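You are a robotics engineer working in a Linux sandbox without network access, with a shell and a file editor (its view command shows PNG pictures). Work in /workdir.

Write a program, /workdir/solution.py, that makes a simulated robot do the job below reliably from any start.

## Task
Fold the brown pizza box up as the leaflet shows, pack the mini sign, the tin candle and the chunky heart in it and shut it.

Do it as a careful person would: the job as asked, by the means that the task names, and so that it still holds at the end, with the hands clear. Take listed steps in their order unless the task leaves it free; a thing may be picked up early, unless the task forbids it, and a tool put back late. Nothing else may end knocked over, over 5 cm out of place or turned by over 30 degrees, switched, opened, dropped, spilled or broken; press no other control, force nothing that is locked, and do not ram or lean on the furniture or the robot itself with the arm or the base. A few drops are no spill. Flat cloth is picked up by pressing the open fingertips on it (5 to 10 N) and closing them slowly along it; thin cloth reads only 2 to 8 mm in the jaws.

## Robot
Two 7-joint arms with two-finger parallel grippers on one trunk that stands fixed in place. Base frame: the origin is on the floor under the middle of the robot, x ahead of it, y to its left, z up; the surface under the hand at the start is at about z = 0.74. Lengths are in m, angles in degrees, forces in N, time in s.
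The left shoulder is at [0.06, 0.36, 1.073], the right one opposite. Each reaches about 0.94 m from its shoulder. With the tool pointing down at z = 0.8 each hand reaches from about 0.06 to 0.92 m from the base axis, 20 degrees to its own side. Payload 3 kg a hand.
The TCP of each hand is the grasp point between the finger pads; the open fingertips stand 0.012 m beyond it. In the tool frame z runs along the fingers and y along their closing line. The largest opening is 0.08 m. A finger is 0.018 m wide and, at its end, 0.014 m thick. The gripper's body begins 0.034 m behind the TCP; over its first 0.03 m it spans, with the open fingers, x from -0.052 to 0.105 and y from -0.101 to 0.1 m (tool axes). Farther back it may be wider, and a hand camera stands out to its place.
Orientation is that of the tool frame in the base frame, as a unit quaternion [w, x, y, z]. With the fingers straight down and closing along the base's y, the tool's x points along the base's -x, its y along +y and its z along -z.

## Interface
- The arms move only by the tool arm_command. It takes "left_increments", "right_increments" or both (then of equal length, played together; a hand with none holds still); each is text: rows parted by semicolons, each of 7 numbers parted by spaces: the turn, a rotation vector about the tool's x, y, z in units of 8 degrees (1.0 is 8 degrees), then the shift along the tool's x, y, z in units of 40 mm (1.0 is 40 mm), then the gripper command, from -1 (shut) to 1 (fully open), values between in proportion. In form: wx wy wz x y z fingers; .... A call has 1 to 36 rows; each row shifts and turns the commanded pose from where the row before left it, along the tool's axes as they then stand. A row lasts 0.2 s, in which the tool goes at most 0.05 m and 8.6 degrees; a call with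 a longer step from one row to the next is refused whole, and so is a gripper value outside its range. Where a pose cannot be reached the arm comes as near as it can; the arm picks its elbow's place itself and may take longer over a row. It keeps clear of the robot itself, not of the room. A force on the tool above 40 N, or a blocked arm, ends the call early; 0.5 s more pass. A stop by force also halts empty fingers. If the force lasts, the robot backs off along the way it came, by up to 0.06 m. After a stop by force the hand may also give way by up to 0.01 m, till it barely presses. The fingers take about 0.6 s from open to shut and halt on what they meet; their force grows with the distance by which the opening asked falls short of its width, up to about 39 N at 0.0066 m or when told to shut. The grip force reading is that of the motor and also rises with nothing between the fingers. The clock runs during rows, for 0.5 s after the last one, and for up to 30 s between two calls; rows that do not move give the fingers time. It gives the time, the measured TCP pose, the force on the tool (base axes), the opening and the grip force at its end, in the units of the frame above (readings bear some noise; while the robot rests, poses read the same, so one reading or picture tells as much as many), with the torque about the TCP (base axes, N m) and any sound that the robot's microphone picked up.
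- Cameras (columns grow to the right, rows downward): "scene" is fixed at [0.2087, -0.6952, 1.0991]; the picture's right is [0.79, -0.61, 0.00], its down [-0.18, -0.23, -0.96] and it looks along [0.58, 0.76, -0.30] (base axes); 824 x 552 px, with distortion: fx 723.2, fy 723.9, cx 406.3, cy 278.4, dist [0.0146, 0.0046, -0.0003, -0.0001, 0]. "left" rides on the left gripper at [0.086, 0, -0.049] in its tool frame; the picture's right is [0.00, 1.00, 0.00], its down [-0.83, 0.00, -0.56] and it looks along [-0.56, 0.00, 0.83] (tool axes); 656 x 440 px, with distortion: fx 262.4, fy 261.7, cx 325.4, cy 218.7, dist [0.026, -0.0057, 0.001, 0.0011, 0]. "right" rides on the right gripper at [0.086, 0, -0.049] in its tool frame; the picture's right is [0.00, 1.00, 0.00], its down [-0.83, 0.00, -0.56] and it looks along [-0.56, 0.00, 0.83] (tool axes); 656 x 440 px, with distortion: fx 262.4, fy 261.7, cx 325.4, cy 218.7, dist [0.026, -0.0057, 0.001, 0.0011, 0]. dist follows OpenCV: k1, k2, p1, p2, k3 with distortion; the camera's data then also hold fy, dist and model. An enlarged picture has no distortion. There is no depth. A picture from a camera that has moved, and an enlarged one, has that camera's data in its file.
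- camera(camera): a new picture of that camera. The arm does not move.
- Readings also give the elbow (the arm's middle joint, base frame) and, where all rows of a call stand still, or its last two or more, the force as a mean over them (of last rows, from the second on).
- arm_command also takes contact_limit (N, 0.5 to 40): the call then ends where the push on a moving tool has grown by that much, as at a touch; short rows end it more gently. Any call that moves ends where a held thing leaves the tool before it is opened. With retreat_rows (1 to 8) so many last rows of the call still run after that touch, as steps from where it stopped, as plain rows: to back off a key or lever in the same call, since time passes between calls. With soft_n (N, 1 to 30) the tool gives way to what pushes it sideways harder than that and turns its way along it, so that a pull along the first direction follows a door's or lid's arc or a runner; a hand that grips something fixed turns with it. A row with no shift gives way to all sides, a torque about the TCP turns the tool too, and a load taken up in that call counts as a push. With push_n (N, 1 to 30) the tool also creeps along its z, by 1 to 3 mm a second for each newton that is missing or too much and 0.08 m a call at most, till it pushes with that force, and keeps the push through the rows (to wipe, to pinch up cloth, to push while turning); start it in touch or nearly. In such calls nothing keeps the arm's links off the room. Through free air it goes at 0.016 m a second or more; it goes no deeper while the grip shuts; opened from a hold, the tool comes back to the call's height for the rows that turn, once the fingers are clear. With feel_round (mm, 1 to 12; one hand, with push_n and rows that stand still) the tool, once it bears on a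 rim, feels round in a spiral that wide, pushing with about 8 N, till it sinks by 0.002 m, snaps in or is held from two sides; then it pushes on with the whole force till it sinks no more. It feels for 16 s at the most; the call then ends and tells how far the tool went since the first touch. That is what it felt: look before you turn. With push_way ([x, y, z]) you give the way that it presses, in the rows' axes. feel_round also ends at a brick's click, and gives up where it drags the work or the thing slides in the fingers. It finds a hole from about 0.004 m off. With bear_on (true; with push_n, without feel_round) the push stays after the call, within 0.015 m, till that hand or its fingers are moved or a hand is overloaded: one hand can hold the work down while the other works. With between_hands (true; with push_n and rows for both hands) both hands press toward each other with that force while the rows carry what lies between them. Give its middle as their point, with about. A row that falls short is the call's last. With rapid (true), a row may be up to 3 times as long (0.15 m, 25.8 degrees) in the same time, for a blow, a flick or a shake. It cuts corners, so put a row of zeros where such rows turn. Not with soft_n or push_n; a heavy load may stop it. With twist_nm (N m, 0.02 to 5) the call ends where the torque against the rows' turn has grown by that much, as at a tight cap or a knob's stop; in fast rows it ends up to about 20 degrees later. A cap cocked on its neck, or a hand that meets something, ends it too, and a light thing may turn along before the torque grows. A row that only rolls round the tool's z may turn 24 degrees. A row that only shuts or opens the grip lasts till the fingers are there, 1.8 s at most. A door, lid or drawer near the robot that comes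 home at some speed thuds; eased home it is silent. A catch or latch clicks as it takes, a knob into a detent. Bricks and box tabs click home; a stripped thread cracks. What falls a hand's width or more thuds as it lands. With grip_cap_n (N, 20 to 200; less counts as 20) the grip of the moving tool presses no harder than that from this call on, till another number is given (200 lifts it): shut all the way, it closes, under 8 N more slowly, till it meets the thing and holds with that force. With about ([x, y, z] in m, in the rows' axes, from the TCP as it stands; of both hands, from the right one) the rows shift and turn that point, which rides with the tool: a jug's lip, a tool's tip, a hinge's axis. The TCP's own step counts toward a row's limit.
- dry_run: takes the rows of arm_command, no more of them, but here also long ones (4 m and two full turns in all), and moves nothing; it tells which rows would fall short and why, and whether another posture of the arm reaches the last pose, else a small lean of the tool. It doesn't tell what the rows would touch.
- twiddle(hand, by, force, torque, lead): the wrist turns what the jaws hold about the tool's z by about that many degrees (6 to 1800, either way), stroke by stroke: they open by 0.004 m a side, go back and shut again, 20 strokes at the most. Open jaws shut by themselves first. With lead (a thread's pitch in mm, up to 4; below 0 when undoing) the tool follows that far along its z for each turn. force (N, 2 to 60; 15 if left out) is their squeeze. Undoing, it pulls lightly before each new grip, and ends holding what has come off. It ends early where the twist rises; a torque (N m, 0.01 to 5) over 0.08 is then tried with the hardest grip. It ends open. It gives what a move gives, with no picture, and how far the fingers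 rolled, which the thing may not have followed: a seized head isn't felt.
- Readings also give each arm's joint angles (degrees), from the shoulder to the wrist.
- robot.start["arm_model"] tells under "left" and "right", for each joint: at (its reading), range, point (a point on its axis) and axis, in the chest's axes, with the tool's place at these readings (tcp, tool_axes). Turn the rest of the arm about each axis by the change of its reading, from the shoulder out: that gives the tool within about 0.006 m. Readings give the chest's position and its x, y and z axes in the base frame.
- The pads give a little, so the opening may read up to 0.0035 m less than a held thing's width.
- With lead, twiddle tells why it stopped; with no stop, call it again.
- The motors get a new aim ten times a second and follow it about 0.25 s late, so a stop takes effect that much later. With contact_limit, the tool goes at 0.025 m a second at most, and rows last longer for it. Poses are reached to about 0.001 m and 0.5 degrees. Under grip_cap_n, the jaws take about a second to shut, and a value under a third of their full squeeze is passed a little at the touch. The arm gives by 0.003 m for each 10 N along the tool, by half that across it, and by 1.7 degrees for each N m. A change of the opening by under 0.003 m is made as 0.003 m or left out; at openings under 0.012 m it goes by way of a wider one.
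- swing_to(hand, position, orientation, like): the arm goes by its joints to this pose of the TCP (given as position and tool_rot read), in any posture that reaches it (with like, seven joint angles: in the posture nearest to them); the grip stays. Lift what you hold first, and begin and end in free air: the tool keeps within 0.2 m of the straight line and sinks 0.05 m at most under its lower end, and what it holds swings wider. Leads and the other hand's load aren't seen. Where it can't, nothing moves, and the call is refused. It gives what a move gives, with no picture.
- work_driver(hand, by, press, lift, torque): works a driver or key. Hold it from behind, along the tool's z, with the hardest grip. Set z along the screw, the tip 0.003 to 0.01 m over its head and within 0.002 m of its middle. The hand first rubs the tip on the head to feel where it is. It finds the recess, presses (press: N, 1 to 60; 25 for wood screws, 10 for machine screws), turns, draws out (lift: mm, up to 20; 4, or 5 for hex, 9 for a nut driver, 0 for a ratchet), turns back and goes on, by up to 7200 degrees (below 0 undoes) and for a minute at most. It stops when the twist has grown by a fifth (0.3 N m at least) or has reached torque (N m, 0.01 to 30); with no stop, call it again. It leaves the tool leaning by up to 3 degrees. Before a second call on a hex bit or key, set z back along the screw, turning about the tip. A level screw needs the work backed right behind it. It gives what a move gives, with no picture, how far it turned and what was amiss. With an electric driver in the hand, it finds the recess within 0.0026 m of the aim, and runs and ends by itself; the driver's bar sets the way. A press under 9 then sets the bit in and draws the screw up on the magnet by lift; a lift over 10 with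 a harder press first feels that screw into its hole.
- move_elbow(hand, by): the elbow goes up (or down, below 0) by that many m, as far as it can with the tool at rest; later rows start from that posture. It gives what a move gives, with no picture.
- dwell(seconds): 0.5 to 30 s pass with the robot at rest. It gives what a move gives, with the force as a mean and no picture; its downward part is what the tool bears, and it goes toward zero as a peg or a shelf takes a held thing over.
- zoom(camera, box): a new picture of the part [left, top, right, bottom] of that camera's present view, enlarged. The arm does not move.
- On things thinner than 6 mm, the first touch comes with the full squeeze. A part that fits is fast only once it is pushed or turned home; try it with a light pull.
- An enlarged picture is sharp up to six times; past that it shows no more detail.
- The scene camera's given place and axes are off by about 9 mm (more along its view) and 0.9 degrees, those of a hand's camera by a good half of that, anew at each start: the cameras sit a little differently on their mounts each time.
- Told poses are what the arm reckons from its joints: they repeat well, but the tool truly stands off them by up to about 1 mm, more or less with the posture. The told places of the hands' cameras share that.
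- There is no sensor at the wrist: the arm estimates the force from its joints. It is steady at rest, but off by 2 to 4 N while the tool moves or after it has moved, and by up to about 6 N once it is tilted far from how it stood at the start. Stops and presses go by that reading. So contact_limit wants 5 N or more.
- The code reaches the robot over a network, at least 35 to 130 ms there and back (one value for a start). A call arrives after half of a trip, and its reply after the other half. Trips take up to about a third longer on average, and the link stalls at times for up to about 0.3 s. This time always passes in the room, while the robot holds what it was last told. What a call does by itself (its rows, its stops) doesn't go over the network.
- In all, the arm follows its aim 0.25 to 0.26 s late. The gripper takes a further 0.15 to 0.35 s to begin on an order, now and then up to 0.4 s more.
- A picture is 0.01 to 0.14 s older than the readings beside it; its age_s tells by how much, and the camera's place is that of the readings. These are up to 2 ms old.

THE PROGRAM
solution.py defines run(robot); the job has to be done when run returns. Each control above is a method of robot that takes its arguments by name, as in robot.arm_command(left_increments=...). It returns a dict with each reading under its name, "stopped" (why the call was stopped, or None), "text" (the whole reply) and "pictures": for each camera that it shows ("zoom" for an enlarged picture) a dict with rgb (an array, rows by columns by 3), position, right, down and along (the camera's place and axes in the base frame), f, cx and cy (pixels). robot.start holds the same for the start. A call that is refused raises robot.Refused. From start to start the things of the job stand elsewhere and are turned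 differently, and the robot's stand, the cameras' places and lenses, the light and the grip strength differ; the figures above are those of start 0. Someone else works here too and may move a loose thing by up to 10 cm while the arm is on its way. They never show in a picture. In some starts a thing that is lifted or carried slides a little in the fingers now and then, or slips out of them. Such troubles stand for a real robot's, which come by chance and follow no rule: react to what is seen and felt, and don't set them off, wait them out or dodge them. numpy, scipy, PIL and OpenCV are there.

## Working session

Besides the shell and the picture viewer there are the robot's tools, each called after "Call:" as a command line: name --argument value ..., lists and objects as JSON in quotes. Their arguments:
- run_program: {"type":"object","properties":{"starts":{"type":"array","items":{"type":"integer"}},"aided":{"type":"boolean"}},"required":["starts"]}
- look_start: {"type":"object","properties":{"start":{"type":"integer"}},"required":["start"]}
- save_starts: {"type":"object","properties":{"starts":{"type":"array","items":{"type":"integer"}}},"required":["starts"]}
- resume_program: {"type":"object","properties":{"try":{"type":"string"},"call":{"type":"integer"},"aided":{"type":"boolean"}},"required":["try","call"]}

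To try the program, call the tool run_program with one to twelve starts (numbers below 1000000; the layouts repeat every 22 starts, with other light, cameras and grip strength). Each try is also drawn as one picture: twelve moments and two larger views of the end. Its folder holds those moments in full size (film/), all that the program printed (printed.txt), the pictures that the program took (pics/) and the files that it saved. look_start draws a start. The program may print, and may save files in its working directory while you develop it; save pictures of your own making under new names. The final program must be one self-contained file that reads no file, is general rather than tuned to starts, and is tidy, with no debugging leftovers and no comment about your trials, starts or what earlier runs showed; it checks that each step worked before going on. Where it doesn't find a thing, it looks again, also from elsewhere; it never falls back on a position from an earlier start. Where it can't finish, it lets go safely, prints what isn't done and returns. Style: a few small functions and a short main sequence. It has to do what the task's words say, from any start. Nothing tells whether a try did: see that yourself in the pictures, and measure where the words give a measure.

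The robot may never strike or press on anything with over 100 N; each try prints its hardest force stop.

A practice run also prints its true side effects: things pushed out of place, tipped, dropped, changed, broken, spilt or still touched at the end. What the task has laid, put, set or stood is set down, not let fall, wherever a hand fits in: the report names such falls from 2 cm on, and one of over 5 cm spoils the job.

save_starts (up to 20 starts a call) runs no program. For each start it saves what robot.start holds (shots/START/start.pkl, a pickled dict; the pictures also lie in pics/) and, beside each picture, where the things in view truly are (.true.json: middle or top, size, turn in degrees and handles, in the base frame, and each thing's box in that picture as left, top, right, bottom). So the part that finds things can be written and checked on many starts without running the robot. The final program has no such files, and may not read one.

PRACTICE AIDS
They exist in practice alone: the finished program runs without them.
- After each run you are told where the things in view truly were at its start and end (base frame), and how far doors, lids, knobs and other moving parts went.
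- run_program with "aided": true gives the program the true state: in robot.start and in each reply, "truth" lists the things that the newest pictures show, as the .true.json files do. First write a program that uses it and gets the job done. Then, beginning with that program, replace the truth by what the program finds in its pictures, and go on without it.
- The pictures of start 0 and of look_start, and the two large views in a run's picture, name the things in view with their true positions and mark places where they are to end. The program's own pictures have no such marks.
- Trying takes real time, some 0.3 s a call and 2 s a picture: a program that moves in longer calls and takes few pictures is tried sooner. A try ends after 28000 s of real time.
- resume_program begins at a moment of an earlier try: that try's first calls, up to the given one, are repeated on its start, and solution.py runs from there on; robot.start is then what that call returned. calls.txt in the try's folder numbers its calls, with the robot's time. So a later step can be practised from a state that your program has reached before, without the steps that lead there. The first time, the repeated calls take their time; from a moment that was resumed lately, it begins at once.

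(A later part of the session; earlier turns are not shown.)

```bash
cd /workdir && cat dev/d_steps.py dev/e_main.py dev/z_dbg.py
```

```text
# ------------------------------------------------------------------ folding

TRAY = {'far side': 89, 'near side': 89, 'far front ear': 90, 'near front ear': 90, 'front wall': 89.3, 'wall top': 90, 'inner wall': 89.3}


def hold(hand, box, x, y, heading, lean=0, width=80, z=3):
    """Press the fingertips on the card and keep pressing, so that the box stays put."""
    hand.enter(box.tool(x, y, z + 3 + 9 * sin(lean), heading, lean * vec(cos(heading), sin(heading)), width))
    hand.touch()
    out = (hand.p - hand.shoulder) * (1, 1, 0)
    hand.go((hand.p - 2.4 * out / norm(out), None, None), STILL, STILL, STILL, push=vec(0, 0, -28), bear_on=True)


class Pad:
    """A hand that works a panel with the pad of its outer finger. The crease's frame has x pointing outward."""

    def __init__(self, hand, crease, v, heading, slant):
        self.hand, self.crease, self.v = hand, crease, v
        self.A = attitude(heading, slant * cos(heading), slant * sin(heading))
        hand.way_out = crease.R @ vec(25, 0, 0)

    def tip(self, width):
        return vec(9 * np.sign(self.A[2, 0] * -1), np.sign(self.A[0, 1]) * width / 2, 12)

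    def stance(self, angle, under):
        """The lean and the opening that keep the rest of the hand clear at this angle of the panel."""
        return np.interp(angle, (40, 135), (20 if under else 3, 22)), np.interp(angle, (45, 100), (80, 45))

    def pose(self, u, z, angle=0, under=False):
        lean, width = self.stance(angle, under)
        R = self.crease.R @ turn(0, lean, 0) @ self.A
        return self.crease.at(u, self.v, z) - R @ self.tip(width), R, width

    def where(self):
        return self.crease.local(self.hand.point(*self.tip(self.hand.width)))


class Flank(Pad):
    """The same with the flank of the shut fingers."""

    def __init__(self, hand, crease, v):
        super().__init__(hand, crease, v, 0, 0)

    def tip(self, width):
        return vec(-9, 0, 12)

    def stance(self, angle, under):
        return np.interp(angle, (8, 55), (0, 20)), 0


def bite(pad, length, force):
    """Set the fingertip on the table beside the panel's edge and push against the edge. Gives the table's level."""
    pad.hand.go(pad.pose(length + 4, 5))
    pad.hand.touch()
    level = pad.where()[2]
    pad.hand.shift(vec(0, 0, 0.5))
    pad.hand.go(*[STILL] * 7, push=pad.crease.R @ vec(-force, 0, 0))
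    return level


def lift_edge(pad, length):
    """Raise a flat panel's edge by friction, so that it stays a little up and a fingertip gets under it."""
    hand, R = pad.hand, pad.crease.R
    hand.enter(pad.pose(length + 4, 5))
    for force in (15, 17, 19, 21):
        level = bite(pad, length, force)
        (u, _, z), start = pad.where(), hand.p
        first, last = np.degrees(np.arcsin(np.clip([(z - level) / length, 21 / length], 0, 1)))
        arc = [length * vec(cos(a) - cos(first), 0, sin(a) - sin(first)) for a in np.linspace(first, last, 9)[1:]]
        hand.go(*[(start + R @ d, None, None) for d in arc], push=R @ vec(-force, 0, 0))
        slipped = u + arc[-1][0] - pad.where()[0]
        hand.leave(R @ vec(22 + max(slipped, 0), 0, 0))
        if slipped < 4:
            return
        hand.go(pad.pose(length + 4, 12))
    raise Stopped("the fingertip kept slipping off the panel's edge")


def bend(pad, length, now, top, overhangs=False):
    """Carry a panel from the angle `now` round to `top`, and ease it back to where it comes to rest."""
    hand, under, offset = pad.hand, overhangs or now > 14, 0

    def at(angle):
        lean = pad.stance(angle, under)[0]
        lap = np.interp(angle, (35, 70), (12 if under else 4, 8))
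        r, lower = (length, lap) if angle < 90 - lean else (length - lap, 0)
        u = r * cos(angle) + 1.5 * sin(angle) - lower * sin(lean) - np.interp(angle, (35, 90), (3, 0) if under else (0, -5))
        z = r * sin(angle) + 1.5 - 1.5 * cos(angle) - lower * cos(lean)
        p, R, w = pad.pose(u, z if overhangs or not under else max(z, 3), angle, under)
        return p + offset, R, w

    if under:
        hand.enter(pad.pose(length + 8, -12 if overhangs else 5, 0, under))
        hand.go(at(0 if overhangs else 10), step=8)
    else:
        lift_edge(pad, length)
        bite(pad, length, 15)
        offset = hand.p - at(4)[0]
    hand.go(*[at(a) for a in np.r_[np.arange(8, 50, 5), np.linspace(53, top, 14)]], STILL)
    hand.go(*[at(a) for a in np.linspace(top, 0.55 * top - 6, 7)])


def fold_far_side(left, right, box):
    hold(right, box, -30, -30, 235, 20)
    bend(Pad(left, box.sub(86.6, 0, 0), 70, 90, 15), 48, box.angles.get('far side', 0), 160)


def fold_near_side(left, right, box):
    hold(left, box, 20, 55, 90)
    bend(Pad(right, box.sub(-86.6, 0, 180), 80, 90, 20), 48, 0, 160, overhangs=True)


def sweep_ear(hand, box, ear, heading, lean, top):
    """Swing an ear inward with the shut fingers, which just touch its outer face all the way."""
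    s, e = np.sign(PANELS[ear][3][0][0]), PANELS[ear][2][1]
    corners = grid((9, -9), (14, -14), (0, -25)).reshape(-1, 3) @ attitude(heading, *lean).T
    way = []
    for angle in (-45, *np.linspace(-10, top, 17)):
        angles = {PANELS[ear][0]: max(84, box.angles[PANELS[ear][0]]), ear: angle}
        spot, outward = carried(ear, angles, 111 * s, 132.2 * e), -folded(ear, angles)[0][:, 2]
        tip, level = vec(*spot[:2], 25), outward * (1, 1, 0)
        way.append(box.tool(*(tip - level * ((tip + corners - spot) @ outward).min() / (level @ outward)), heading, lean, 0))
    hand.enter(way[0], height=90, aside=0)
    hand.go(*way[1:], STILL, *way[-2:7:-2])
    hand.shift(vec(0, 0, 65))


def fold_front_ears(left, right, box):
    hold(right, box, 0, -175, 270)
    for ear in ('far front ear', 'near front ear'):
        sweep_ear(left, box, ear, 90, (0, 15), 150)


def strip_point(wall, kink, r=191.5):
    """A point of the inner wall's outer face, with the front wall raised by `wall` and its top bent by `kink`."""
    inner = min(14, kink / 2)
    return carried('inner wall', {'front wall': wall, 'wall top': kink - inner, 'inner wall': inner}, 0, r)


def crease_front(left, right, box):
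    """Bend the front strip at its top, so that its end stands off the table."""
    hold(right, box, 0, -62, 270)
    pad = Pad(left, box.sub(0, 91.5, 90), 0, 90, 0)
    left.enter(pad.pose(104, 5))
    for kink, stages in ((0, ((4, 8), (7, 22), (9, 33))), (4, ((4, 12), (10, 26), (16, 38), (22, 50), (28, 58)))):
        bite(pad, 100, 13)
        origin = left.p - box.R @ strip_point(0, kink)
        left.go(*[(origin + box.R @ strip_point(*stage), None, None) for stage in stages], step=4)
        left.go((origin + box.R @ strip_point(*0.6 * vec(*stages[-1])), None, None), step=8)
        left.leave(left.way_out)


def roll_front(left, right, box):
    """Roll the front strip over the ears, with the side walls pushed upright, and press its tabs home."""
    def finger(y, z):
        return box.tool(0, y, z, 180, (0, 18), 28, (0, -28, 10))

    def curl(wall, kink):
        low = wall + kink < 72
        return finger(*(strip_point(wall, kink) - 13 * vec(0, sin(18), cos(18)) if low else strip_point(wall, kink, 178.5))[1:])

    def astride(y, z, lean=18, width=28):
        return box.tool(0, y, z, 180, (0, lean), width, (0, max(width, 9) / 2, 12))

    def beside(x, z):
        return box.tool(x + 14 * np.sign(x), -60, z, 270, (0, -8), 0)

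    hold(right, box, 0, -62, 270)
    left.enter(finger(195, 20), height=110, aside=0)
    left.go(*[curl(*stage) for stage in ((10, 32), (18, 45), (30, 58), (45, 65), (62, 70), (76, 78), (80, 85))], step=4)
    right.leave(vec(0, 0, 75))
    for s in (-1, 1):
        right.go(beside(112 * s, 75), beside(112 * s, 34))
        right.go(beside(87.5 * s, 34), STILL, beside(95 * s, 34), step=4)
        right.go(beside(112 * s, 34), beside(112 * s, 75))
    right.shift(vec(0, -150, 45))
    left.go(*[astride(*place) for place in ((99, 44), (96, 40), (94, 35), (93, 28), (93, 16))], step=3)
    left.go(astride(93, 16, 0), swing=3)
    for width in (20, 13, 0, 30):
        left.go(astride(93, 16, 0, width) if width < 30 else (None, None, width), STILL, STILL, STILL)
    left.shift(vec(0, 0, 60))
    hold(left, box, 0, 85.5, 90, z=52)


def fold_back_ears(left, right, box):
    hold(left, box, 0, 85.5, 90, z=52)
    for ear in ('far back ear', 'near back ear'):
        sweep_ear(right, box, ear, 270, (-10, -20), 176)


# The wings are bent no further than needed: it is their spring against the side walls that holds the lid shut.
def fold_far_wing(left, right, box):
    hold(left, box, -20, -203, 141, 22, 60)
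    bend(Pad(right, box.sub(82, 0, 0), -271, 270, 18), 40.3, box.angles.get('far wing', 0), 104)


def fold_near_wing(left, right, box):
    hold(left, box, 18, -167, 88, 22, 65)
    bend(Pad(right, box.sub(-82, 0, 180), 270, 90, 10), 40.3, 0, 104, overhangs=True)


def fold_flap(left, right, box):
    hold(left, box, 0, -178, 98, 19)
    bend(Flank(right, box.sub(0, -312.5, -90), 25), 39.2, box.angles.get('flap', 0), 170)


def pinch_front(left, box):
    left.enter(box.tool(0, 88, 25, 180, width=36), 90, 0)
    left.jaws(0)
    if not 6 < left.width < 14:
        raise Stopped('the front wall is not between the fingers')


def lid_point(wall, lid, r=312.5):
    return carried('lid', {'back wall': wall, 'lid': lid}, 0, -r)


def behind_lid(box, wall, lid, x, lap):
    """The flank of the shut fingers against the lid's outer face, `lap` short of its end."""
    p = lid_point(wall, lid, 313) - lap * vec(0, -sin(20), cos(20)) if wall + lid < 70 else lid_point(wall, lid, 313 - lap)
    return box.tool(x, *p[1:], 270, (0, -20), 0, (-9, 0, 12))


def lift_lid(left, right, box):
    """Lift the lid by its flap, which bends the back wall enough for a finger to get under the lid."""
    def at(angle, width=None):
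        lean = angle * 0.47
        p = lid_point(angle, 0, 312.5 + min(4, angle / 2)) + 1.5 * vec(0, sin(angle), cos(angle)) + 11 * vec(0, sin(lean), cos(lean))
        return box.tool(0, *p[1:], 180, (0, lean), width)

    now = box.angles.get('back wall', 0)
    pinch_front(left, box)
    left.press(10, bear_on=True)
    right.enter(at(now, 30), 90, 0)
    right.jaws(0)
    if right.width < 1:
        raise Stopped('the flap is not between the fingers')
    right.go(*[at(a) for a in np.r_[np.arange(now + 4, 68, 4), 68, np.arange(62, 16, -4)]])
    right.jaws(30)


def raise_back(left, right, box):
    """Push the lid over, so that the back wall stays raised."""
    def at(total):
        wall = min(total - 5, 85)
        return behind_lid(box, wall, total - wall, 0, np.interp(total, (20, 150), (26, 50)))

    left.enter(box.tool(0, 88.5, 59, 90, (0, 30), 0, (-9, 0, 12)), 90)
    left.touch()
    left.press(24, bear_on=True)
    now = box.angles['back wall'] + box.angles['lid']
    p, R, w = at(now)
    right.way_out = box.R @ vec(0, -40, 0)
    right.enter((p + right.way_out, R, w), 130)
    right.go(*[at(a) for a in np.r_[np.arange(now, 138, 3), 138, np.arange(132, 44, -6)]])


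def slide_tray(left, right, box, goal):
    pinch_front(left, box)
    p, R = goal.at(*box.local(left.p)), goal.R @ box.R.T @ left.R
    left.shift(vec(0, 0, 1))
    left.go((p + vec(0, 0, 1), R, None), (p, R, None), STILL, step=8, swing=2)
    left.jaws(36)


# ------------------------------------------------------------------ shutting

def at_wing(box, hand, wall, lid, wing, out):
    """The hand's shut fingers at the outer face of the wing on its side, `out` away from it."""
    s = -hand.side
    name, heading, lean = ('far wing', 375, (36, -4)) if s > 0 else ('near wing', 165, (-36, -4))
    corner = min(grid((9, -9), (14, -14), [12]).reshape(-1, 3), key=lambda c: s * (attitude(heading, *lean) @ c)[0])
    spot = carried(name, {'back wall': wall, 'lid': lid, name: wing}, 109 * s, -274.7)
    return box.tool(*(spot + vec(s * out, 0, 0)), heading, lean, 0, corner)


def tuck_wings(left, right, box):
    """Squeeze both wings in and carry the lid forward by them until they are inside the side walls."""
    wall, lid = box.angles['back wall'], box.angles['lid']
    for hand in (left, right):
        p, R, w = at_wing(box, hand, wall, lid, 40, 40)
        hand.way_out = box.R @ vec(-40 * hand.side, 0, 0)
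        hand.go((vec(*hand.p[:2], TOP + 280), None, None), (p + vec(0, 0, 100), R, w), (p, R, w))
    stages = [(wall, lid, 40, out) for out in (25, 12, 4)] + [(wall, lid, a, -3 * (a - 40) / 55) for a in np.linspace(40, 95, 8)]
    for total in np.linspace(wall + lid, 159, 25)[1:]:
        raised = np.interp(total, (wall + lid, 140), (wall, 88))
        stages.append((raised, total - raised, 95, -3))
    stages += [(88, 71, 95, out) for out in (3, 10, 30)]
    play({hand: [at_wing(box, hand, *stage) for stage in stages] for hand in (left, right)})


def press_lid(left, right, box):
    """Bring the lid down, with the flap pushed in behind the front wall."""
    def on_lid(total):
        return behind_lid(box, 88, total - 88, 20, 50)

    def at_flap(y, z):
        return box.tool(-30, y, z, 90, (0, 32), 0, (-9, 0, 12))

    right.go(on_lid(135), on_lid(150))
    right.go(on_lid(164), STILL, step=5)
    left.go(at_flap(130, 150), at_flap(120, 67))
    left.go(at_flap(76, 67), STILL, step=6)
    right.go(on_lid(171), STILL, step=4)
    left.go(at_flap(100, 70), at_flap(130, 130), step=10)
    right.go(on_lid(176), on_lid(182), STILL, step=4)
    right.shift(vec(0, 0, 10), step=3)


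# ------------------------------------------------------------------ the job

def drag(left, right, box, goal):
    """Slide the open blank with a fingertip of each hand pressed on it."""
    spots = {left: (0, -15, (4, 5)), right: (0, -260, (-15, -12))}
    for hand, (x, y, lean) in spots.items():
        hand.enter(box.tool(x, y, 9, 180, lean, 0))
        hand.touch()
    count = int(max(norm(box.at(x, y) - goal.at(x, y)) for x, y, _ in spots.values()) / 5) + 2
    frames = [box.toward(goal, share) for share in np.linspace(0, 1, count + 1)]
    play({hand: [(hand.p + frame.at(x, y) - box.at(x, y), hand.R, 0) for frame in frames] for hand, (x, y, _) in spots.items()}, push_n=6)


def attempt(job, move, *args):
    """Make a move with both hands, and take them off the work however it went."""
    with suppress(Stopped):
        if job.stances is OVER_BLANK:
            play({hand: hand.path([(hand.p + vec(0, 110 * hand.side, 0), None, None)]) for hand in job.hands})
        move(job.left, job.right, job.box, *args)
    job.let_go()


def align(job, slack):
    """Bring the box to within `slack` of its station."""
    for _ in range(8):
        if job.stances is OVER_BLANK:
            make_room(job)
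        if all((abs(job.box.at(0, y) - job.station.at(0, y))[:2] < (slack, 3 * slack)).all() for y in (0, -270)):
            return
        attempt(job, slide_tray if job.box.angles.get('front wall', 0) > 80 else drag, job.station)
        job.box = Box(*job.station.o[:2], job.station.yaw, job.box.angles)
        job.look()
    raise Unfinished('the box could not be moved into place')


def fold(job, move, expected, least, slack=25):
    """Make a move until the first of the expected creases are seen bent by at least the angles `least`."""
    for _ in range(4):
        align(job, slack)
        attempt(job, move)
        job.look(expected)
        if all(job.box.angles[crease] >= angle for crease, angle in zip(expected, least)):
            return
    raise Unfinished('the %s would not stay folded' % next(iter(expected)))


def fold_tray(job):
    table = job.table
    job.station = Frame(table.near + 93, np.clip(110, table.right + 385, table.left - 220), 0)
    fold(job, fold_far_side, {'far side': 76, 'far front ear': -10, 'far back ear': -10}, [60], slack=6)
    fold(job, fold_near_side, {'near side': 76, 'near front ear': -10, 'near back ear': -10}, [55])
    fold(job, fold_front_ears, {'far front ear': 78, 'near front ear': 78, 'far side': 84, 'near side': 84}, [45, 45])
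    fold(job, crease_front, {'wall top': 25, 'front wall': 8, 'inner wall': 5}, [12])
    fold(job, roll_front, {'front wall': 89, 'wall top': 90, 'inner wall': 89, 'far side': 89, 'near side': 89}, [80, 70, 60])
    job.box = job.box.bent(TRAY)
    fold(job, fold_back_ears, {'far back ear': 90, 'near back ear': 90}, [45, 45])


def fold_lid(job):
    fold(job, fold_far_wing, {'far wing': 50}, [35])
    fold(job, fold_near_wing, {'near wing': 50}, [30], slack=15)
    fold(job, fold_flap, {'flap': 88}, [70])
    fold(job, lift_lid, {'back wall': 15, 'lid': 0}, [9])
    job.stances = OVER_TRAY
    fold(job, raise_back, {'back wall': 41, 'lid': 22, 'far wing': 42, 'near wing': 42}, [30])


def pack_items(job):
    job.station, job.stances = Frame(job.table.near + 80, 40, -60), OVER_STATION
    align(job, 12)
    for item in job.items:
        pack(job, item)


def shut_lid(job):
    attempt(job, tuck_wings)
    job.look({'lid': 65, 'back wall': 85})
    attempt(job, press_lid)
    job.look({'lid': 90, 'back wall': 90})


def run(robot):
    job = Job(robot)
    steps = [('find the things', Job.survey), ('fold the tray', fold_tray), ('fold the lid and the back wall', fold_lid),
             ('pack the items', pack_items), ('shut the lid', shut_lid)]
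    try:
        while steps:
            steps[0][1](job)
            steps.pop(0)
    except (Unfinished, Stopped, robot.Refused) as trouble:
        print('Not done: %s (%s).' % (', '.join(name for name, _ in steps), trouble))
    job.let_go()


# ---- development only
import pickle, time
np.set_printoptions(precision=1, suppress=True, linewidth=200)
NAMES = {'left side': 'far side', 'right side': 'near side', 'left front ear': 'far front ear', 'right front ear': 'near front ear', 'left back ear': 'far back ear',
         'right back ear': 'near back ear', 'left lid wing': 'far wing', 'right lid wing': 'near wing', 'lid flap': 'flap'}
D = {'n': 0, 'T': {}, 'job': None, 't': 0}
def short(n): return ''.join(w[0] for w in n.split()) if ' ' in n else n
def true_pose(T):
    A, B = [], []
    for n, a in (('', (0, 0)), (' right side', (-86.6, 0)), (' left side', (86.6, 0)), (' front wall', (0, 91.5)), (' back wall', (0, -91.5))):
        t = T.get('brown pizza box' + n)
        if t: A.append(a); B.append(t.get('pivot', t['centre'])[:2])
    if len(A) < 2: return None
    A, B = np.array(A), np.array(B) * 1000; a, b = A - A.mean(0), B - B.mean(0)
    yaw = np.degrees(np.arctan2((a[:, 0] * b[:, 1] - a[:, 1] * b[:, 0]).sum(), (a * b).sum()))
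    return vec(*(B.mean(0) - turn(0, 0, yaw)[:2, :2] @ A.mean(0)), yaw)
def log(*a): print('%d/%ds' % (D['n'], D['t']), *a)
class Spy:
    def __init__(self, robot): self.r, self.start, self.Refused = robot, robot.start, robot.Refused
    def __getattr__(self, k):
        def call(**kw):
            D['n'] += 1
            r = getattr(self.r, k)(**kw)
            D['t'] = r.get('time', D['t'])
            D['T'].update({t['name']: t for t in r.get('truth') or []} if k == 'camera' else {})
            for l in r['text'].split('\n'):
                if 'heard' in l: log('  ', l)
            return r
        return call
def _stopped(self, *a): Exception.__init__(self, *a); log('  STOP', str(a[0])[:150], [h.pose()[0] - h.p for h in D['job'].hands] if 'short' in str(a[0]) else '')
Stopped.__init__ = _stopped
def report(job, tag, expected=()):
    T, b = D['T'], job.box
    A = {NAMES.get(n[16:], n[16:]): t['now'] for n, t in T.items() if 'now' in t}
    tp = true_pose(T)
    log(tag, vec(*b.o[:2], b.yaw), '' if tp is None else 'err %s' % (vec(*b.o[:2], b.yaw) - tp), ' '.join('%s=%.0f(%s)' % (short(c), b.angles[c], '%.0f' % A[c] if c in A else '') for c in expected))
def save(job, tag):
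    state = {k: (vars(v) if isinstance(v, (Frame, Table)) else v) for k, v in vars(job).items() if k in ('box', 'table', 'leaflet', 'station', 'stances')}
    state.update(mounts=[h.mount for h in job.hands], items=[i.frame and vars(i.frame) for i in job.items], packed=len(job.packed))
    pickle.dump(state, open('state_%d.pkl' % D['n'], 'wb'))
def restore(robot, s):
    job = Job(Spy(robot))
    def make(cls, d):
        if d is None: return None
        o = cls.__new__(cls); o.__dict__.update(d); return o
    job.box, job.table, job.station, job.leaflet = make(Box, s['box']), make(Table, s['table']), make(Frame, s['station']), s['leaflet']
    job.stances = [x for x in (OVER_BLANK, OVER_TRAY, OVER_STATION) if x == s['stances']][0] if s['stances'] in (OVER_BLANK, OVER_TRAY, OVER_STATION) else OVER_STATION
    for h, m in zip(job.hands, s['mounts']): h.mount[:] = m
    for i, f in zip(job.items, s['items']): i.frame = make(Frame, f)
    job.packed = job.items[:s['packed']]
    return job
def wrap(owner, name, after):
    f = owner[name] if isinstance(owner, dict) else getattr(owner, name)
    def g(*a, **k):
        r = f(*a, **k); after(r, *a, **k); return r
    g.__name__ = name
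    owner.__setitem__(name, g) if isinstance(owner, dict) else setattr(owner, name, g)
def item_err(item):
    t = D['T'].get(item.name)
    return '%s %s' % (vec(*item.frame.o[:2], item.frame.yaw), '' if not t else 'err %s' % vec(*(item.frame.o[:2] - vec(*t['centre'][:2]) * 1000), (item.frame.yaw - t['yaw'] + item.period / 2) % item.period - item.period / 2))
def _survey(r, job):
    report(job, 'survey'); log(' table', vec(job.table.near, job.table.right, job.table.left), 'leaflet', job.leaflet[0, :2], job.leaflet[-23, :2], [h.mount for h in job.hands])
    log(' ', *[item_err(i) for i in job.items]); save(job, '')
wrap(Job, '__init__', lambda r, job, robot: D.update(job=job))
wrap(Job, 'survey', _survey)
_views = Job.views
def _fresh(self, *a):
    D['T'] = {}; return _views(self, *a)
Job.views = _fresh
wrap(Job, 'look', lambda r, job, expected=(): (report(job, ' look', expected), save(job, '')))
wrap(Job, 'search', lambda r, job, item: log('  searched', item.name, item_err(item)))
wrap(Item, 'sight', lambda r, item, view: log('  sight', item.name, r, item_err(item)))
wrap(globals(), 'fit_box', lambda r, *a, **k: r or log('  fit failed'))
wrap(globals(), 'choose_grip', lambda g, job, item: log('  grip', item.name, g.hand.name, 'h %.0f' % g.hand.angles(g.pose(item.frame)[1])[0], g.pitch, g.roll, 'room %.0f' % g.clearance(item.frame, obstacles_to(job, item))))
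wrap(globals(), 'pick', lambda g, job, item: log('  held %.1f' % g.hand.width))
wrap(globals(), 'lower', lambda r, job, g, f, level: log('  lowered %.1f' % r, vec(*f.o[:2], f.yaw), 'w %.1f' % g.hand.width))
_attempt = attempt
def attempt(job, move, *a):
    log(move.__name__); _attempt(job, move, *a)
_run = run
def run(robot): _run(Spy(robot))
```

```bash
cd /workdir && cat runs/085_start6/printed.txt && sed -n 140,200p runs/085_start6/calls.txt | cut -c1-220
```

```text
6/4s   STOP the leaflet was not seen 
12/13s   STOP the leaflet was not seen 
18/21s   STOP the leaflet was not seen 
30/38s   searched chunky heart [659.5 349.9  90. ] err [0.5 1.9 7. ]
30/38s survey [574.2  96.1   3.1] err [ 0.4  1.  -0.1] 
30/38s  table [ 454.5 -387.6  430.4] leaflet [ 864.  -236.8] [820.  180.8] [array([ 0.2,  0.4,  0.2,  2.5,  0.7, -4.3,  0.3]), array([ 0.1, -0.4, -0.1, -0.5,  1.9,  3.7,  0.1])]
30/38s   [ 617.  -325.1   90. ] err [-1.   1.9  2. ] [ 842.  -315.1    0. ] err [-2.   1.9  0. ] [659.5 349.9  90. ] err [0.5 1.9 7. ]
31/38s   grip mini sign right h 270 0 0 room 102
35/44s   sight mini sign True [ 615.2 -324.8   87. ] err [-2.8  2.2 -1. ]
38/51s   held 49.3
42/59s   lowered -0.8 [ 666. -344.   87.] w 49.3
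47/65s   sight mini sign True [ 662.9 -343.1   87. ] err [-3.1  2.9  0. ]
47/65s drag
58/92s  look [550.3 107.    1.4] err [ 0.2  0.7 -0.5] 
59/92s   grip chunky heart left h 90 0 0 room 157
63/97s   sight chunky heart True [660.4 347.6  82.5] err [ 1.4 -0.4 -0.5]
66/103s   held 48.6
70/111s   lowered -0.4 [666.  364.   82.5] w 48.6
75/117s   sight chunky heart True [666.2 363.5  84. ] err [ 1.2 -0.5  0. ]
75/117s drag
86/141s  look [548.6 108.6   0.7] err [ 0.3  1.  -0.3] 
86/141s fold_far_side
116/199s  look [545.6 110.2   2.3] err [-0.   1.  -0.4] fs=70(74) ffe=-8(-7) fbe=-6(-7)
116/199s fold_near_side
130/229s  look [547.4 109.1   3. ] err [-0.2  0.9 -0.3] ns=73(75) nfe=-12(-11) nbe=14()
130/229s fold_front_ears
145/262s  look [547.7 109.1   3.1] err [-0.7  0.7 -0.4] ffe=74(71) nfe=75(73) fs=67(71) ns=68(73)
145/262s crease_front
170/313s  look [548.4 109.1   3.2] err [-0.5  0.6 -0.5] wt=-7(-0) fw=5(0) iw=-1(-0)
170/313s crease_front
195/364s  look [549.3 109.4   3.3] err [-0.3  1.  -0.3] wt=-8(0) fw=6(1) iw=-1(-1)
195/364s crease_front
220/416s  look [550.7 109.    3.4] err [-0.4  0.8 -0.5] wt=-11(0) fw=6(0) iw=3(-1)
220/416s crease_front
245/466s  look [551.2 108.9   3.5] err [-0.2  0.9 -0.5] wt=-8(1) fw=4(0) iw=2(-1)
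Not done: fold the tray, fold the lid and the back wall, pack the items, shut the lid (the wall top would not stay folded).
140 256.6 s arm_command
141 257.8 s arm_command
142 259.6 s arm_command
143 262.5 s arm_command
144 262.6 s camera
145 262.8 s camera
146 264.8 s arm_command
147 268.2 s arm_command
148 271.4 s arm_command
149 272.9 s arm_command
150 277.1 s arm_command
151 278.6 s arm_command
152 281.8 s arm_command
153 282.6 s arm_command
154 284.6 s arm_command
155 287.8 s arm_command
156 289.0 s arm_command
157 290.0 s arm_command
158 290.9 s arm_command
159 293.4 s arm_command
160 294.2 s arm_command
161 296.2 s arm_command
162 302.2 s arm_command
163 303.9 s arm_command
164 304.9 s arm_command
165 305.9 s arm_command
166 307.3 s arm_command
167 309.8 s arm_command
168 313.7 s arm_command
169 313.8 s camera
170 313.9 s camera
171 315.9 s arm_command
172 319.5 s arm_command
173 322.4 s arm_command
174 323.9 s arm_command
175 328.1 s arm_command
176 328.9 s arm_command
177 332.3 s arm_command
178 333.1 s arm_command
179 335.2 s arm_command
180 338.4 s arm_command
181 339.6 s arm_command
182 340.6 s arm_command
183 341.4 s arm_command
184 344.9 s arm_command
185 345.8 s arm_command
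186 347.8 s arm_command
187 353.8 s arm_command
188 355.4 s arm_command
189 356.4 s arm_command
190 357.4 s arm_command
191 358.8 s arm_command
192 360.6 s arm_command
193 364.6 s arm_command
194 364.7 s camera
195 364.8 s camera
196 366.8 s arm_command
197 370.4 s arm_command
198 373.2 s arm_command
199 374.6 s arm_command
200 379.6 s arm_command
```

```bash
cd /workdir && cat dev/steps.py
```

```text
def hold(hand, F, x, y, heading, lean=0, width=80, z=3, force=28):
    pose = F.tool(x, y, z + 3 + 9 * sin(abs(lean)), heading, (lean * cos(heading), lean * sin(heading)), width)
    ok = hand.enter(pose) and hand.touch(); print('  met', F.local(hand.point()), hand.force)
    out = hand.p[:2] - (60, 360 * hand.side())
    back = vec(*out, 0) / np.linalg.norm(out) * -0.11 * (force - 6)
    ok = ok and hand.go((hand.p + back, None, None), STILL, STILL, STILL, push=vec(0, 0, -force), bear_on=True)
    print('  hold', F.local(hand.point()), hand.force @ F.R)
    return ok

def on_face(r, angle):
    return vec(r * cos(angle) + 1.5 * sin(angle), 1.5 + r * sin(angle) - 1.5 * cos(angle))

class Pusher:
    """The outer finger's pad of a hand, working at a crease. The frame's x points outward from the crease."""
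    def __init__(self, hand, crease, v, heading, lean, lean0=3, width0=80):
        self.hand, self.C, self.v, self.lean0, self.width0 = hand, crease, v, lean0, width0
        self.A = attitude(heading, lean * cos(heading), lean * sin(heading))
        self.corner, self.side = 9 * np.sign(lean), np.sign(self.A[0, 1])
    def pose(self, u, z, lean=None, width=None):
        lean, width = lean or self.lean0, width or self.width0
        R = self.C.R @ turn(0, lean, 0) @ self.A
        return self.C.at(u, self.v, z) - R @ vec(self.corner, self.side * width / 2, 12), R, width
    def where(self):
        return self.C.local(self.hand.point(self.corner, self.side * self.hand.width / 2))
    def rep(self, tag):
        peek(self.hand.robot, '  %s pad %s F %s' % (tag, self.where(), self.hand.force @ self.C.R))

def bite(P, length, N):
    """Set the pad against the panel's edge, its tip on the table, and push. Gives the tip's height."""
    hand = P.hand
    hand.go(P.pose(length + 4, 5))
    hand.touch()
    z = P.where()[2]; print('  met', P.where(), hand.force)
    hand.shift(vec(0, 0, 0.5)); print('  touch %.1f' % z, P.where(), hand.force @ P.C.R)
    hand.go(*[STILL] * 7, push=P.C.R @ vec(-N, 0, 0))
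    print('  bite', P.where(), hand.force @ P.C.R)
    return z

def lift_edge(P, length, N=15, rise=21):
    hand, C = P.hand, P.C
    hand.enter(P.pose(length + 4, 5))
    for attempt in range(3):
        z = bite(P, length, N + 2 * attempt)
        (u, _, z1), p = P.where(), hand.p
        a0, a = np.degrees(np.arcsin(np.clip([(z1 - z) / length, rise / length], 0, 1)))
        hand.go(*[(p + C.R @ vec(length * (cos(t) - cos(a0)), 0, length * (sin(t) - sin(a0))), None, None) for t in np.linspace(a0, a, 9)[1:]], push=C.R @ vec(-N - 2 * attempt, 0, 0))
        lost = u + length * (cos(a) - 1) - P.where()[0]
        P.rep('lifted, lost %.1f' % lost)
        hand.leave(C.R @ vec(22 + max(lost, 0), 0, 0))
        if lost < 4:
            return True
        hand.go(P.pose(length + 4, 12))

def fold_up(hand, crease, v, heading, lean, length, top, over=False, lean_top=22, width_top=45, N=15, lean0=3, width0=80):
    P = Pusher(hand, crease, v, heading, lean, lean0, width0)
    lean0, lap0, squeeze = (20, 12, (3, 0)) if over else (lean0, 4, (0, -N / 3))
    def at(a):
        lean, width = np.interp(a, (40, 135), (lean0, lean_top)), np.interp(a, (45, 100), (width0, width_top))
        lap = np.interp(a, (35, 70), (lap0, 8))
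        u, z = on_face(length, a) - lap * vec(sin(lean), cos(lean)) if a < 90 - lean else on_face(length - lap, a)
        p, R, w = P.pose(u - np.interp(a, (35, 90), squeeze), z, lean, width)
        return p + offset, R, w
    offset = 0
    if over:
        hand.enter(P.pose(length + 8, -12, lean0)); hand.go(at(0), step=8)
    else:
        lift_edge(P, length, N)
        bite(P, length, N)
        offset = hand.p - at(4)[0]
    hand.go(*[at(a) for a in np.arange(8, 50, 5)]); P.rep('45')
    hand.go(*[at(a) for a in np.linspace(53, top, 14)], STILL); P.rep('top')
    hand.go(*[at(a) for a in np.linspace(top, 0.55 * top - 6, 7)])
    hand.leave(crease.R @ vec(25, 0, 25))
    hand.retire()

def release(hand):
    hand.leave(vec(0, 0, 70)); hand.retire()

def sides(robot, L, R, B):
    L.retire(150)
    hold(R, B, -30, -30, 235, 20)
    fold_up(L, B.sub(86.6, 0, 0), 70, 90, 15, 48, 160)
    release(R); B, A = peek(robot, 'far side')
    hold(L, B, 20, 55, 90)
    fold_up(R, B.sub(-86.6, 0, 180), 80, 90, 20, 48, 160, True)
    release(L); B, A = peek(robot, 'near side')
    return B

def together(L, R, ways, step=40, swing=7.5, **options):
    """Both hands through the same number of poses, one row each."""
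    rows = [h.rows(w, 1e3, 1e3) for h, w in zip((L, R), ways)]
    for i in range(0, len(rows[0]), 36):
        text = {h.name + '_increments': ';'.join(' '.join('%.5f' % v for v in row) for row in r[i:i + 36]) for h, r in zip((L, R), rows)}
        L.last = R.last = L.robot.arm_command(**text, **options)
        if L.last['stopped']:
            print('   STOP both', L.last['stopped'][:110]); L.sync(); R.sync()
            return False
    return True

def drag(L, R, B, T, force=6, step=5):
    spots = ((L, 0, 30, 180, (-15, 12)), (R, 0, -220, 180, (-15, -12)))
    for hand, x, y, heading, lean in spots:
        hand.enter(B.tool(x, y, 12, heading, lean, width=0))
        hand.press(force)
    n = int(max(np.linalg.norm(B.at(x, y) - T.at(x, y)) for _, x, y, *_ in spots) / step) + 2
    F = [Frame(*(B.o + t * (T.o - B.o))[:2], B.yaw + t * (T.yaw - B.yaw)) for t in np.arange(1, n + 1) / n]
    together(L, R, [[(hand.p + f.at(x, y) - B.at(x, y), None, None) for f in F] for hand, x, y, *_ in spots], push_n=force)
    print('  drag F', L.force, R.force)
    together(L, R, [[(h.p + vec(0, 0, z), None, None) for z in (15, 40, 40)] for h in (L, R)]); L.sync(); R.sync()

def ear_way(B, A, ear, heading, lean, top=150, reach=44, z=25):
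    """Poses in which the shut fingers just touch the ear's outer face, as it swings in."""
    s, e = np.sign(PANELS[ear][3][0][0]), PANELS[ear][2][1]
    T = attitude(heading, *lean)
    corners = np.array([T @ vec(a, b, -c) for a in (9, -9) for b in (14, -14) for c in (0, 25)])
    way = []
    for a in (-45, *np.linspace(-10, top, 17)):
        R, t = folded(ear, {**A, ear: a})
        P, n = R @ vec(111 * s, (88.2 + reach) * e, 0) + t, -R[:, 2]
        tip, level = vec(*P[:2], z), vec(*n[:2], 0)
        tip -= level * ((tip + corners - P) @ n).min() / (level @ n)
        way.append(B.tool(*tip, heading, lean, 0))
    return way

def fold_ear(hand, B, A, ear, heading, lean, top=150):
    way = ear_way(B, A, ear, heading, lean, top)
    hand.enter(way[0], height=90, aside=0)
    hand.go(*way[1:10]); peek(hand.robot, '  mid', hand, B=B)
    hand.go(*way[10:], STILL); peek(hand.robot, '  top', hand, B=B)
    hand.go(*way[-2:7:-2]); hand.shift(vec(0, 0, 65))

def strip_point(wall, kink, r=191.5):
    """Where a point of the inner wall's outer face is, with the strip raised by `wall` and bent by `kink`."""
    inner = min(14, kink / 2)
    R, t = folded('IW', {'FW': wall, 'WT': kink - inner, 'IW': inner})
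    return R @ vec(0, r, 0) + t

def crease_front(L, R, B):
    hold(R, B, 0, -62, 270)
    P = Pusher(L, B.sub(0, 91.5, 90), 0, 90, 0)
    L.enter(P.pose(104, 5))
    for stages in (((4, 8), (7, 22), (9, 33)), ((4, 12), (10, 26), (16, 38), (22, 50), (28, 58))):
        bite(P, 100, 13)
        p = L.p - B.R @ strip_point(0, 4 if len(stages) > 3 else 0)
        L.go(*[(p + B.R @ strip_point(*stage), None, None) for stage in stages], step=4)
        stage = stages[-1]
        L.go((p + B.R @ strip_point(stage[0] * 0.6, stage[1] * 0.6), None, None), step=8); L.leave(B.R @ vec(0, 25, 0))
    P.rep('rest')

def nudge(R, B, s, y=-60):
    def at(x, z): return B.tool(s * (x + 14), y, z, 270, (0, -8), 0)
    R.go(at(112, 75), at(112, 34)); R.go(at(87.5, 34), STILL, step=5)
    peek(R.robot, '  pushed', R, B=B)
    R.go(at(95, 34), step=3); R.go(at(112, 34), at(112, 75))

def roll_front(L, R, B, w=28, lean=18):
    rep = lambda t: peek(L.robot, '  ' + str(t), L, B=B)
    def at(y, z): return B.tool(0, y, z, 180, (0, lean), w, (0, -w / 2 - 14, 10))
    def curl(wall, kink, lap=13):
        return at(*(strip_point(wall, kink) - lap * vec(0, sin(lean), cos(lean)) if wall + kink < 90 - lean else strip_point(wall, kink, 191.5 - lap))[1:])
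    L.shift(vec(0, 0, 40)); L.go(at(195, 70)); L.go(at(190, 27))
    L.go(*[curl(*stage) for stage in ((10, 32), (18, 45), (30, 58), (45, 65), (62, 70), (76, 78), (80, 85))], step=4); rep('over')
    R.leave(vec(0, 0, 75)); rep('free')
    for s in (-1, 1):
        nudge(R, B, s); rep('nudged')
    R.retire()
    def pad(y, z, lean, w): return B.tool(0, y, z, 180, (0, lean), w, (0, w / 2, 12))
    for y, z in ((99, 44), (96, 40), (94, 35), (93, 28), (93, 16)):
        if not L.go(pad(y, z, lean, w), step=3): return rep('stop')
        rep((y, z))
    L.go(pad(93, 16, 0, w), swing=3); rep('upright')
    for width in (20, 13, 0):
        L.go(pad(93, 16, 0, max(width, 9))[:2] + (width,), STILL, STILL, STILL); print(L.last['text'][-200:] if 'click' in L.last['text'] else ''); rep('shut %d' % width)
    L.go((None, None, 30), STILL, STILL); L.shift(vec(0, 0, 60)); rep('end')

def front_ears(robot, L, R, B, top=150):
    A={'fS':84,'nS':84}
    hold(R,B,0,-175,270)
    for ear in ('fFE','nFE'):
        fold_ear(L,B,A,ear,90,(0,15),top); B,_=peek(robot,ear)
    L.retire(); release(R); return B


TRAY = {'fS': 89, 'nS': 89}
def seat_tabs(L, B):
    hold(L, B, 0, 85.5, 90, z=52); print([l for l in L.last['text'].split('\n') if 'heard' in l])

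def back_ears(robot, L, R, B):
    for ear in ('fBE', 'nBE'):
        fold_ear(R, B, TRAY, ear, 270, (-10, -20), 174); peek(robot, ear)
    R.retire(); release(L)

def wings(robot, L, R, B, top=104):
    hold(L, B, -20, -203, 141, 22, 60)
    fold_up(R, B.sub(82, 0, 0), -271, 270, 18, 40.3, top)
    release(L); B, A = peek(robot, 'far wing')
    hold(L, B, 18, -167, 88, 22, 65)
    fold_up(R, B.sub(-82, 0, 180), 270, 90, 10, 40.3, top, True)
    release(L); B, A = peek(robot, 'near wing')
    return flap(robot, L, R, B)

def flap(robot, L, R, B):
    hold(L, B, -15, -178, 88, 22)
    fold_up(R, B.sub(0, -312.5, -90), 15, 270, -18, 39.2, 150, lean_top=26, width_top=36, lean0=7, width0=40)
    release(L); B, A = peek(robot, 'flap')
    return B

class Blade(Pusher):
    """The flank of the shut fingers, the camera outward."""
    def __init__(self, hand, crease, v):
        self.hand, self.C, self.v = hand, crease, v
    def pose(self, u, z, lean=0, width=0):
        return self.C.tool(u, self.v, z, 0, (lean, 0), 0, (-9, 0, 12))
    def where(self):
        return self.C.local(self.hand.point(-9, 0))

def flap(robot, L, R, B, top=170):
    hold(L, B, 0, -178, 98, 19)
    P = Blade(R, B.sub(0, -312.5, -90), 25); length, N = 39.2, 15
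    def at(a):
        lean = np.interp(a, (8, 55), (0, 20))
        lap = np.interp(a, (35, 70), (4, 8))
        u, z = on_face(length, a) - lap * vec(sin(lean), cos(lean)) if a < 90 - lean else on_face(length - lap, a)
        p, R, w = P.pose(u - np.interp(a, (35, 90), (0, -N / 3)), z + np.interp(a, (150, 170), (0, 1)), lean)
        return p + offset, R, w
    offset = 0
    lift_edge(P, length, N)
    bite(P, length, N)
    offset = R.p - at(4)[0]
    R.go(*[at(a) for a in np.arange(8, 50, 5)]); P.rep('45')
    R.go(*[at(a) for a in np.linspace(53, top, 14)], STILL); P.rep('top')
    R.go(*[at(a) for a in np.linspace(top, 100, 5)])
    R.leave(P.C.R @ vec(25, 0, 25)); R.retire()
    release(L); B, A = peek(robot, 'flap')
    return B

def lid_point(wall, kink, r=312.5):
    R, t = folded('LID', {'BW': wall, 'LID': kink})
    return R @ vec(0, -r, 0) + t

def lid_pose(B, wall, kink, x=0, lap=26, lean=20):
    p = lid_point(wall, kink, 313) - lap * vec(0, -sin(lean), cos(lean)) if wall + kink < 90 - lean else lid_point(wall, kink, 313 - lap)
    return B.tool(x, *p[1:], 270, (0, -lean), 0, (-9, 0, 12))

def take_tray(L, B):
    L.enter(B.tool(0, 88, 25, 180, width=36), 90, 0); L.go((None, None, 0), STILL, STILL, STILL, STILL)

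def slide_tray(L, B, T):
    p, R = T.at(*B.local(L.p)), T.R @ B.R.T @ L.R
    L.shift(vec(0, 0, 1)); L.go((p + vec(0, 0, 1), R, None), (p, R, None), STILL, step=8, swing=2)

def heard(hand):
    print([l for l in hand.last['text'].split('\n') if 'heard' in l])

def start_back(robot, L, R, B):
    L.press(10, bear_on=True)
    def at(a, w=None):
        lean = a * 0.47
        p = lid_point(a, 0, 312.5 + min(4, a / 2)) + vec(0, 1.5 * sin(a), 1.5 * cos(a)) + 11 * vec(0, sin(lean), cos(lean))
        return B.tool(0, *p[1:], 180, (0, lean), w)
    R.enter(at(0, 30), 90, 0); R.go((None, None, 0), STILL, STILL, STILL, STILL); peek(robot, '  pinch', R, B=B)
    for lo, hi in ((0, 16), (16, 40), (40, 68)):
        R.go(*[at(a) for a in np.arange(lo, hi, 4) + 4]); peek(robot, '  up %d' % hi, R, B=B)
    R.go(*[at(a) for a in np.arange(62, 16, -4)]); R.go((None, None, 30), STILL, STILL, STILL)
    R.shift(B.R @ vec(0, -10, 60)); peek(robot, '  rest', cams=('scene', 'right')); L.leave(vec(0, 0, 0), 36); L.leave(vec(0, 0, 70))

def brace(L, B, force):
    L.enter(B.tool(0, 88.5, 59, 90, (0, 30), 0, (-9, 0, 12)), 90); L.touch(); L.press(force, bear_on=True); print(B.local(L.point(-9)), L.force)

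def raise_back(robot, L, R, B, rest=15):
    brace(L, B, 24)
    def at(t): return lid_pose(B, min(t - 5, 85), t - min(t - 5, 85), lap=np.interp(t, (20, 150), (26, 50)))
    p, A, w = at(rest)
    R.go((p + B.R @ vec(0, -40, 100), A, w), (p + B.R @ vec(0, -40, 0), A, w), (p, A, w)); peek(robot, '  behind', R, B=B)
    for lo, hi in ((rest + 1, 60), (60, 99), (99, 138)):
        R.go(*[at(a) for a in np.arange(lo, hi, 3) + 3]); peek(robot, '  over %d' % hi, R, B=B)
    R.go(*[at(a) for a in np.arange(132, 44, -6)]); R.shift(B.R @ vec(0, -30, 30)); L.leave(vec(0, 15, 60))

def move_item(hand, p, heading, size, q, to_heading):
    W = Frame(0, 0, 0)
    hand.go((vec(*hand.p[:2], TOP + 230), None, None), W.tool(*p, 230, heading, width=min(80, size + 24)), W.tool(*p, 6, heading, width=min(80, size + 24)))
    hand.go((None, None, 0), *[STILL] * 4); print('  grip', hand.width)
    hand.go(W.tool(*p, 230, heading, width=0), W.tool(*q, 230, to_heading, width=0), W.tool(*q, 30, to_heading, width=0))
    hand.go(W.tool(*q, 9.5, to_heading, width=0), STILL, step=7); print('  set', hand.force)
    hand.go((None, None, size + 10), STILL, STILL, STILL); hand.shift(vec(0, 0, 200))

def wing_pose(B, s, wall, lid, wing, out=0):
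    name, heading, lean = 'fW' if s > 0 else 'nW', 375 if s > 0 else 165, (36 * s, -4)
    R, t = folded(name, {'BW': wall, 'LID': lid, name: wing})
    corner = min([(a, b, 12) for a in (9, -9) for b in (14, -14)], key=lambda c: s * (attitude(heading, *lean) @ vec(*c))[0])
    return B.tool(*(R @ vec(109 * s, -274.7, 0) + t + vec(s * out, 0, 0)), heading, lean, 0, corner)

def tuck_wings(robot, L, R, B, wall, lid):
    def both(stages):
        return together(L, R, [[wing_pose(B, s, *stage) for stage in stages] for s in (-1, 1)])
    for hand, s in ((L, -1), (R, 1)):
        p, A, w = wing_pose(B, s, wall, lid, 40, 40)
        hand.go((vec(*hand.p[:2], TOP + 280), None, None), (p + vec(0, 0, 100), A, w), (p, A, w))
    peek(robot, '  ready', R, B=B)
    both([(wall, lid, 40, out) for out in (25, 12, 4)] + [(wall, lid, a, -3 * (a - 40) / 55) for a in np.linspace(40, 95, 8)]); peek(robot, '  squeezed', R, B=B)
    def stage(total):
        b = np.interp(total, (wall + lid, 140), (wall, 88))
        return b, total - b, 95, -3
    for lo, hi in ((wall + lid, 105), (105, 135), (135, 159)):
        both([stage(t) for t in np.linspace(lo, hi, 9)[1:]]); peek(robot, '  total %d' % hi, R, B=B)
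    both([(88, 71, 95, out) for out in (3, 10, 30, 50)]); peek(robot, '  let go', R, B=B)
    together(L, R, [[(h.p + vec(0, 0, z), None, None) for z in (30, 60, 90)] for h in (L, R)])

def shut(robot, L, R, B):
    def at(t): return lid_pose(B, 88, t - 88, 20, 50)
    def edge(y, z): return B.tool(-30, y, z, 90, (0, 32), 0, (-9, 0, 12))
    R.go(at(140), at(155)); R.go(at(164), STILL, step=5); peek(robot, '  164', R, B=B)
    L.go(edge(130, 150), edge(120, 67)); L.go(edge(76, 67), STILL, step=6); peek(robot, '  pushed', L, B=B)
    R.go(at(171), STILL, step=4); peek(robot, '  171', R, B=B)
    L.go(edge(100, 70), edge(130, 130), step=10); peek(robot, '  L away', L, B=B)
    R.go(at(176), at(182), STILL, step=4); peek(robot, '  182', R, B=B); heard(R)
    R.go((R.p + vec(0, 0, 10), None, None), step=3); peek(robot, '  eased', R, B=B)
    R.go((R.p + vec(0, 0, 90), None, None), step=20); peek(robot, '  eased', R, B=B)
    robot.dwell(seconds=20); peek(robot, '  later')
```

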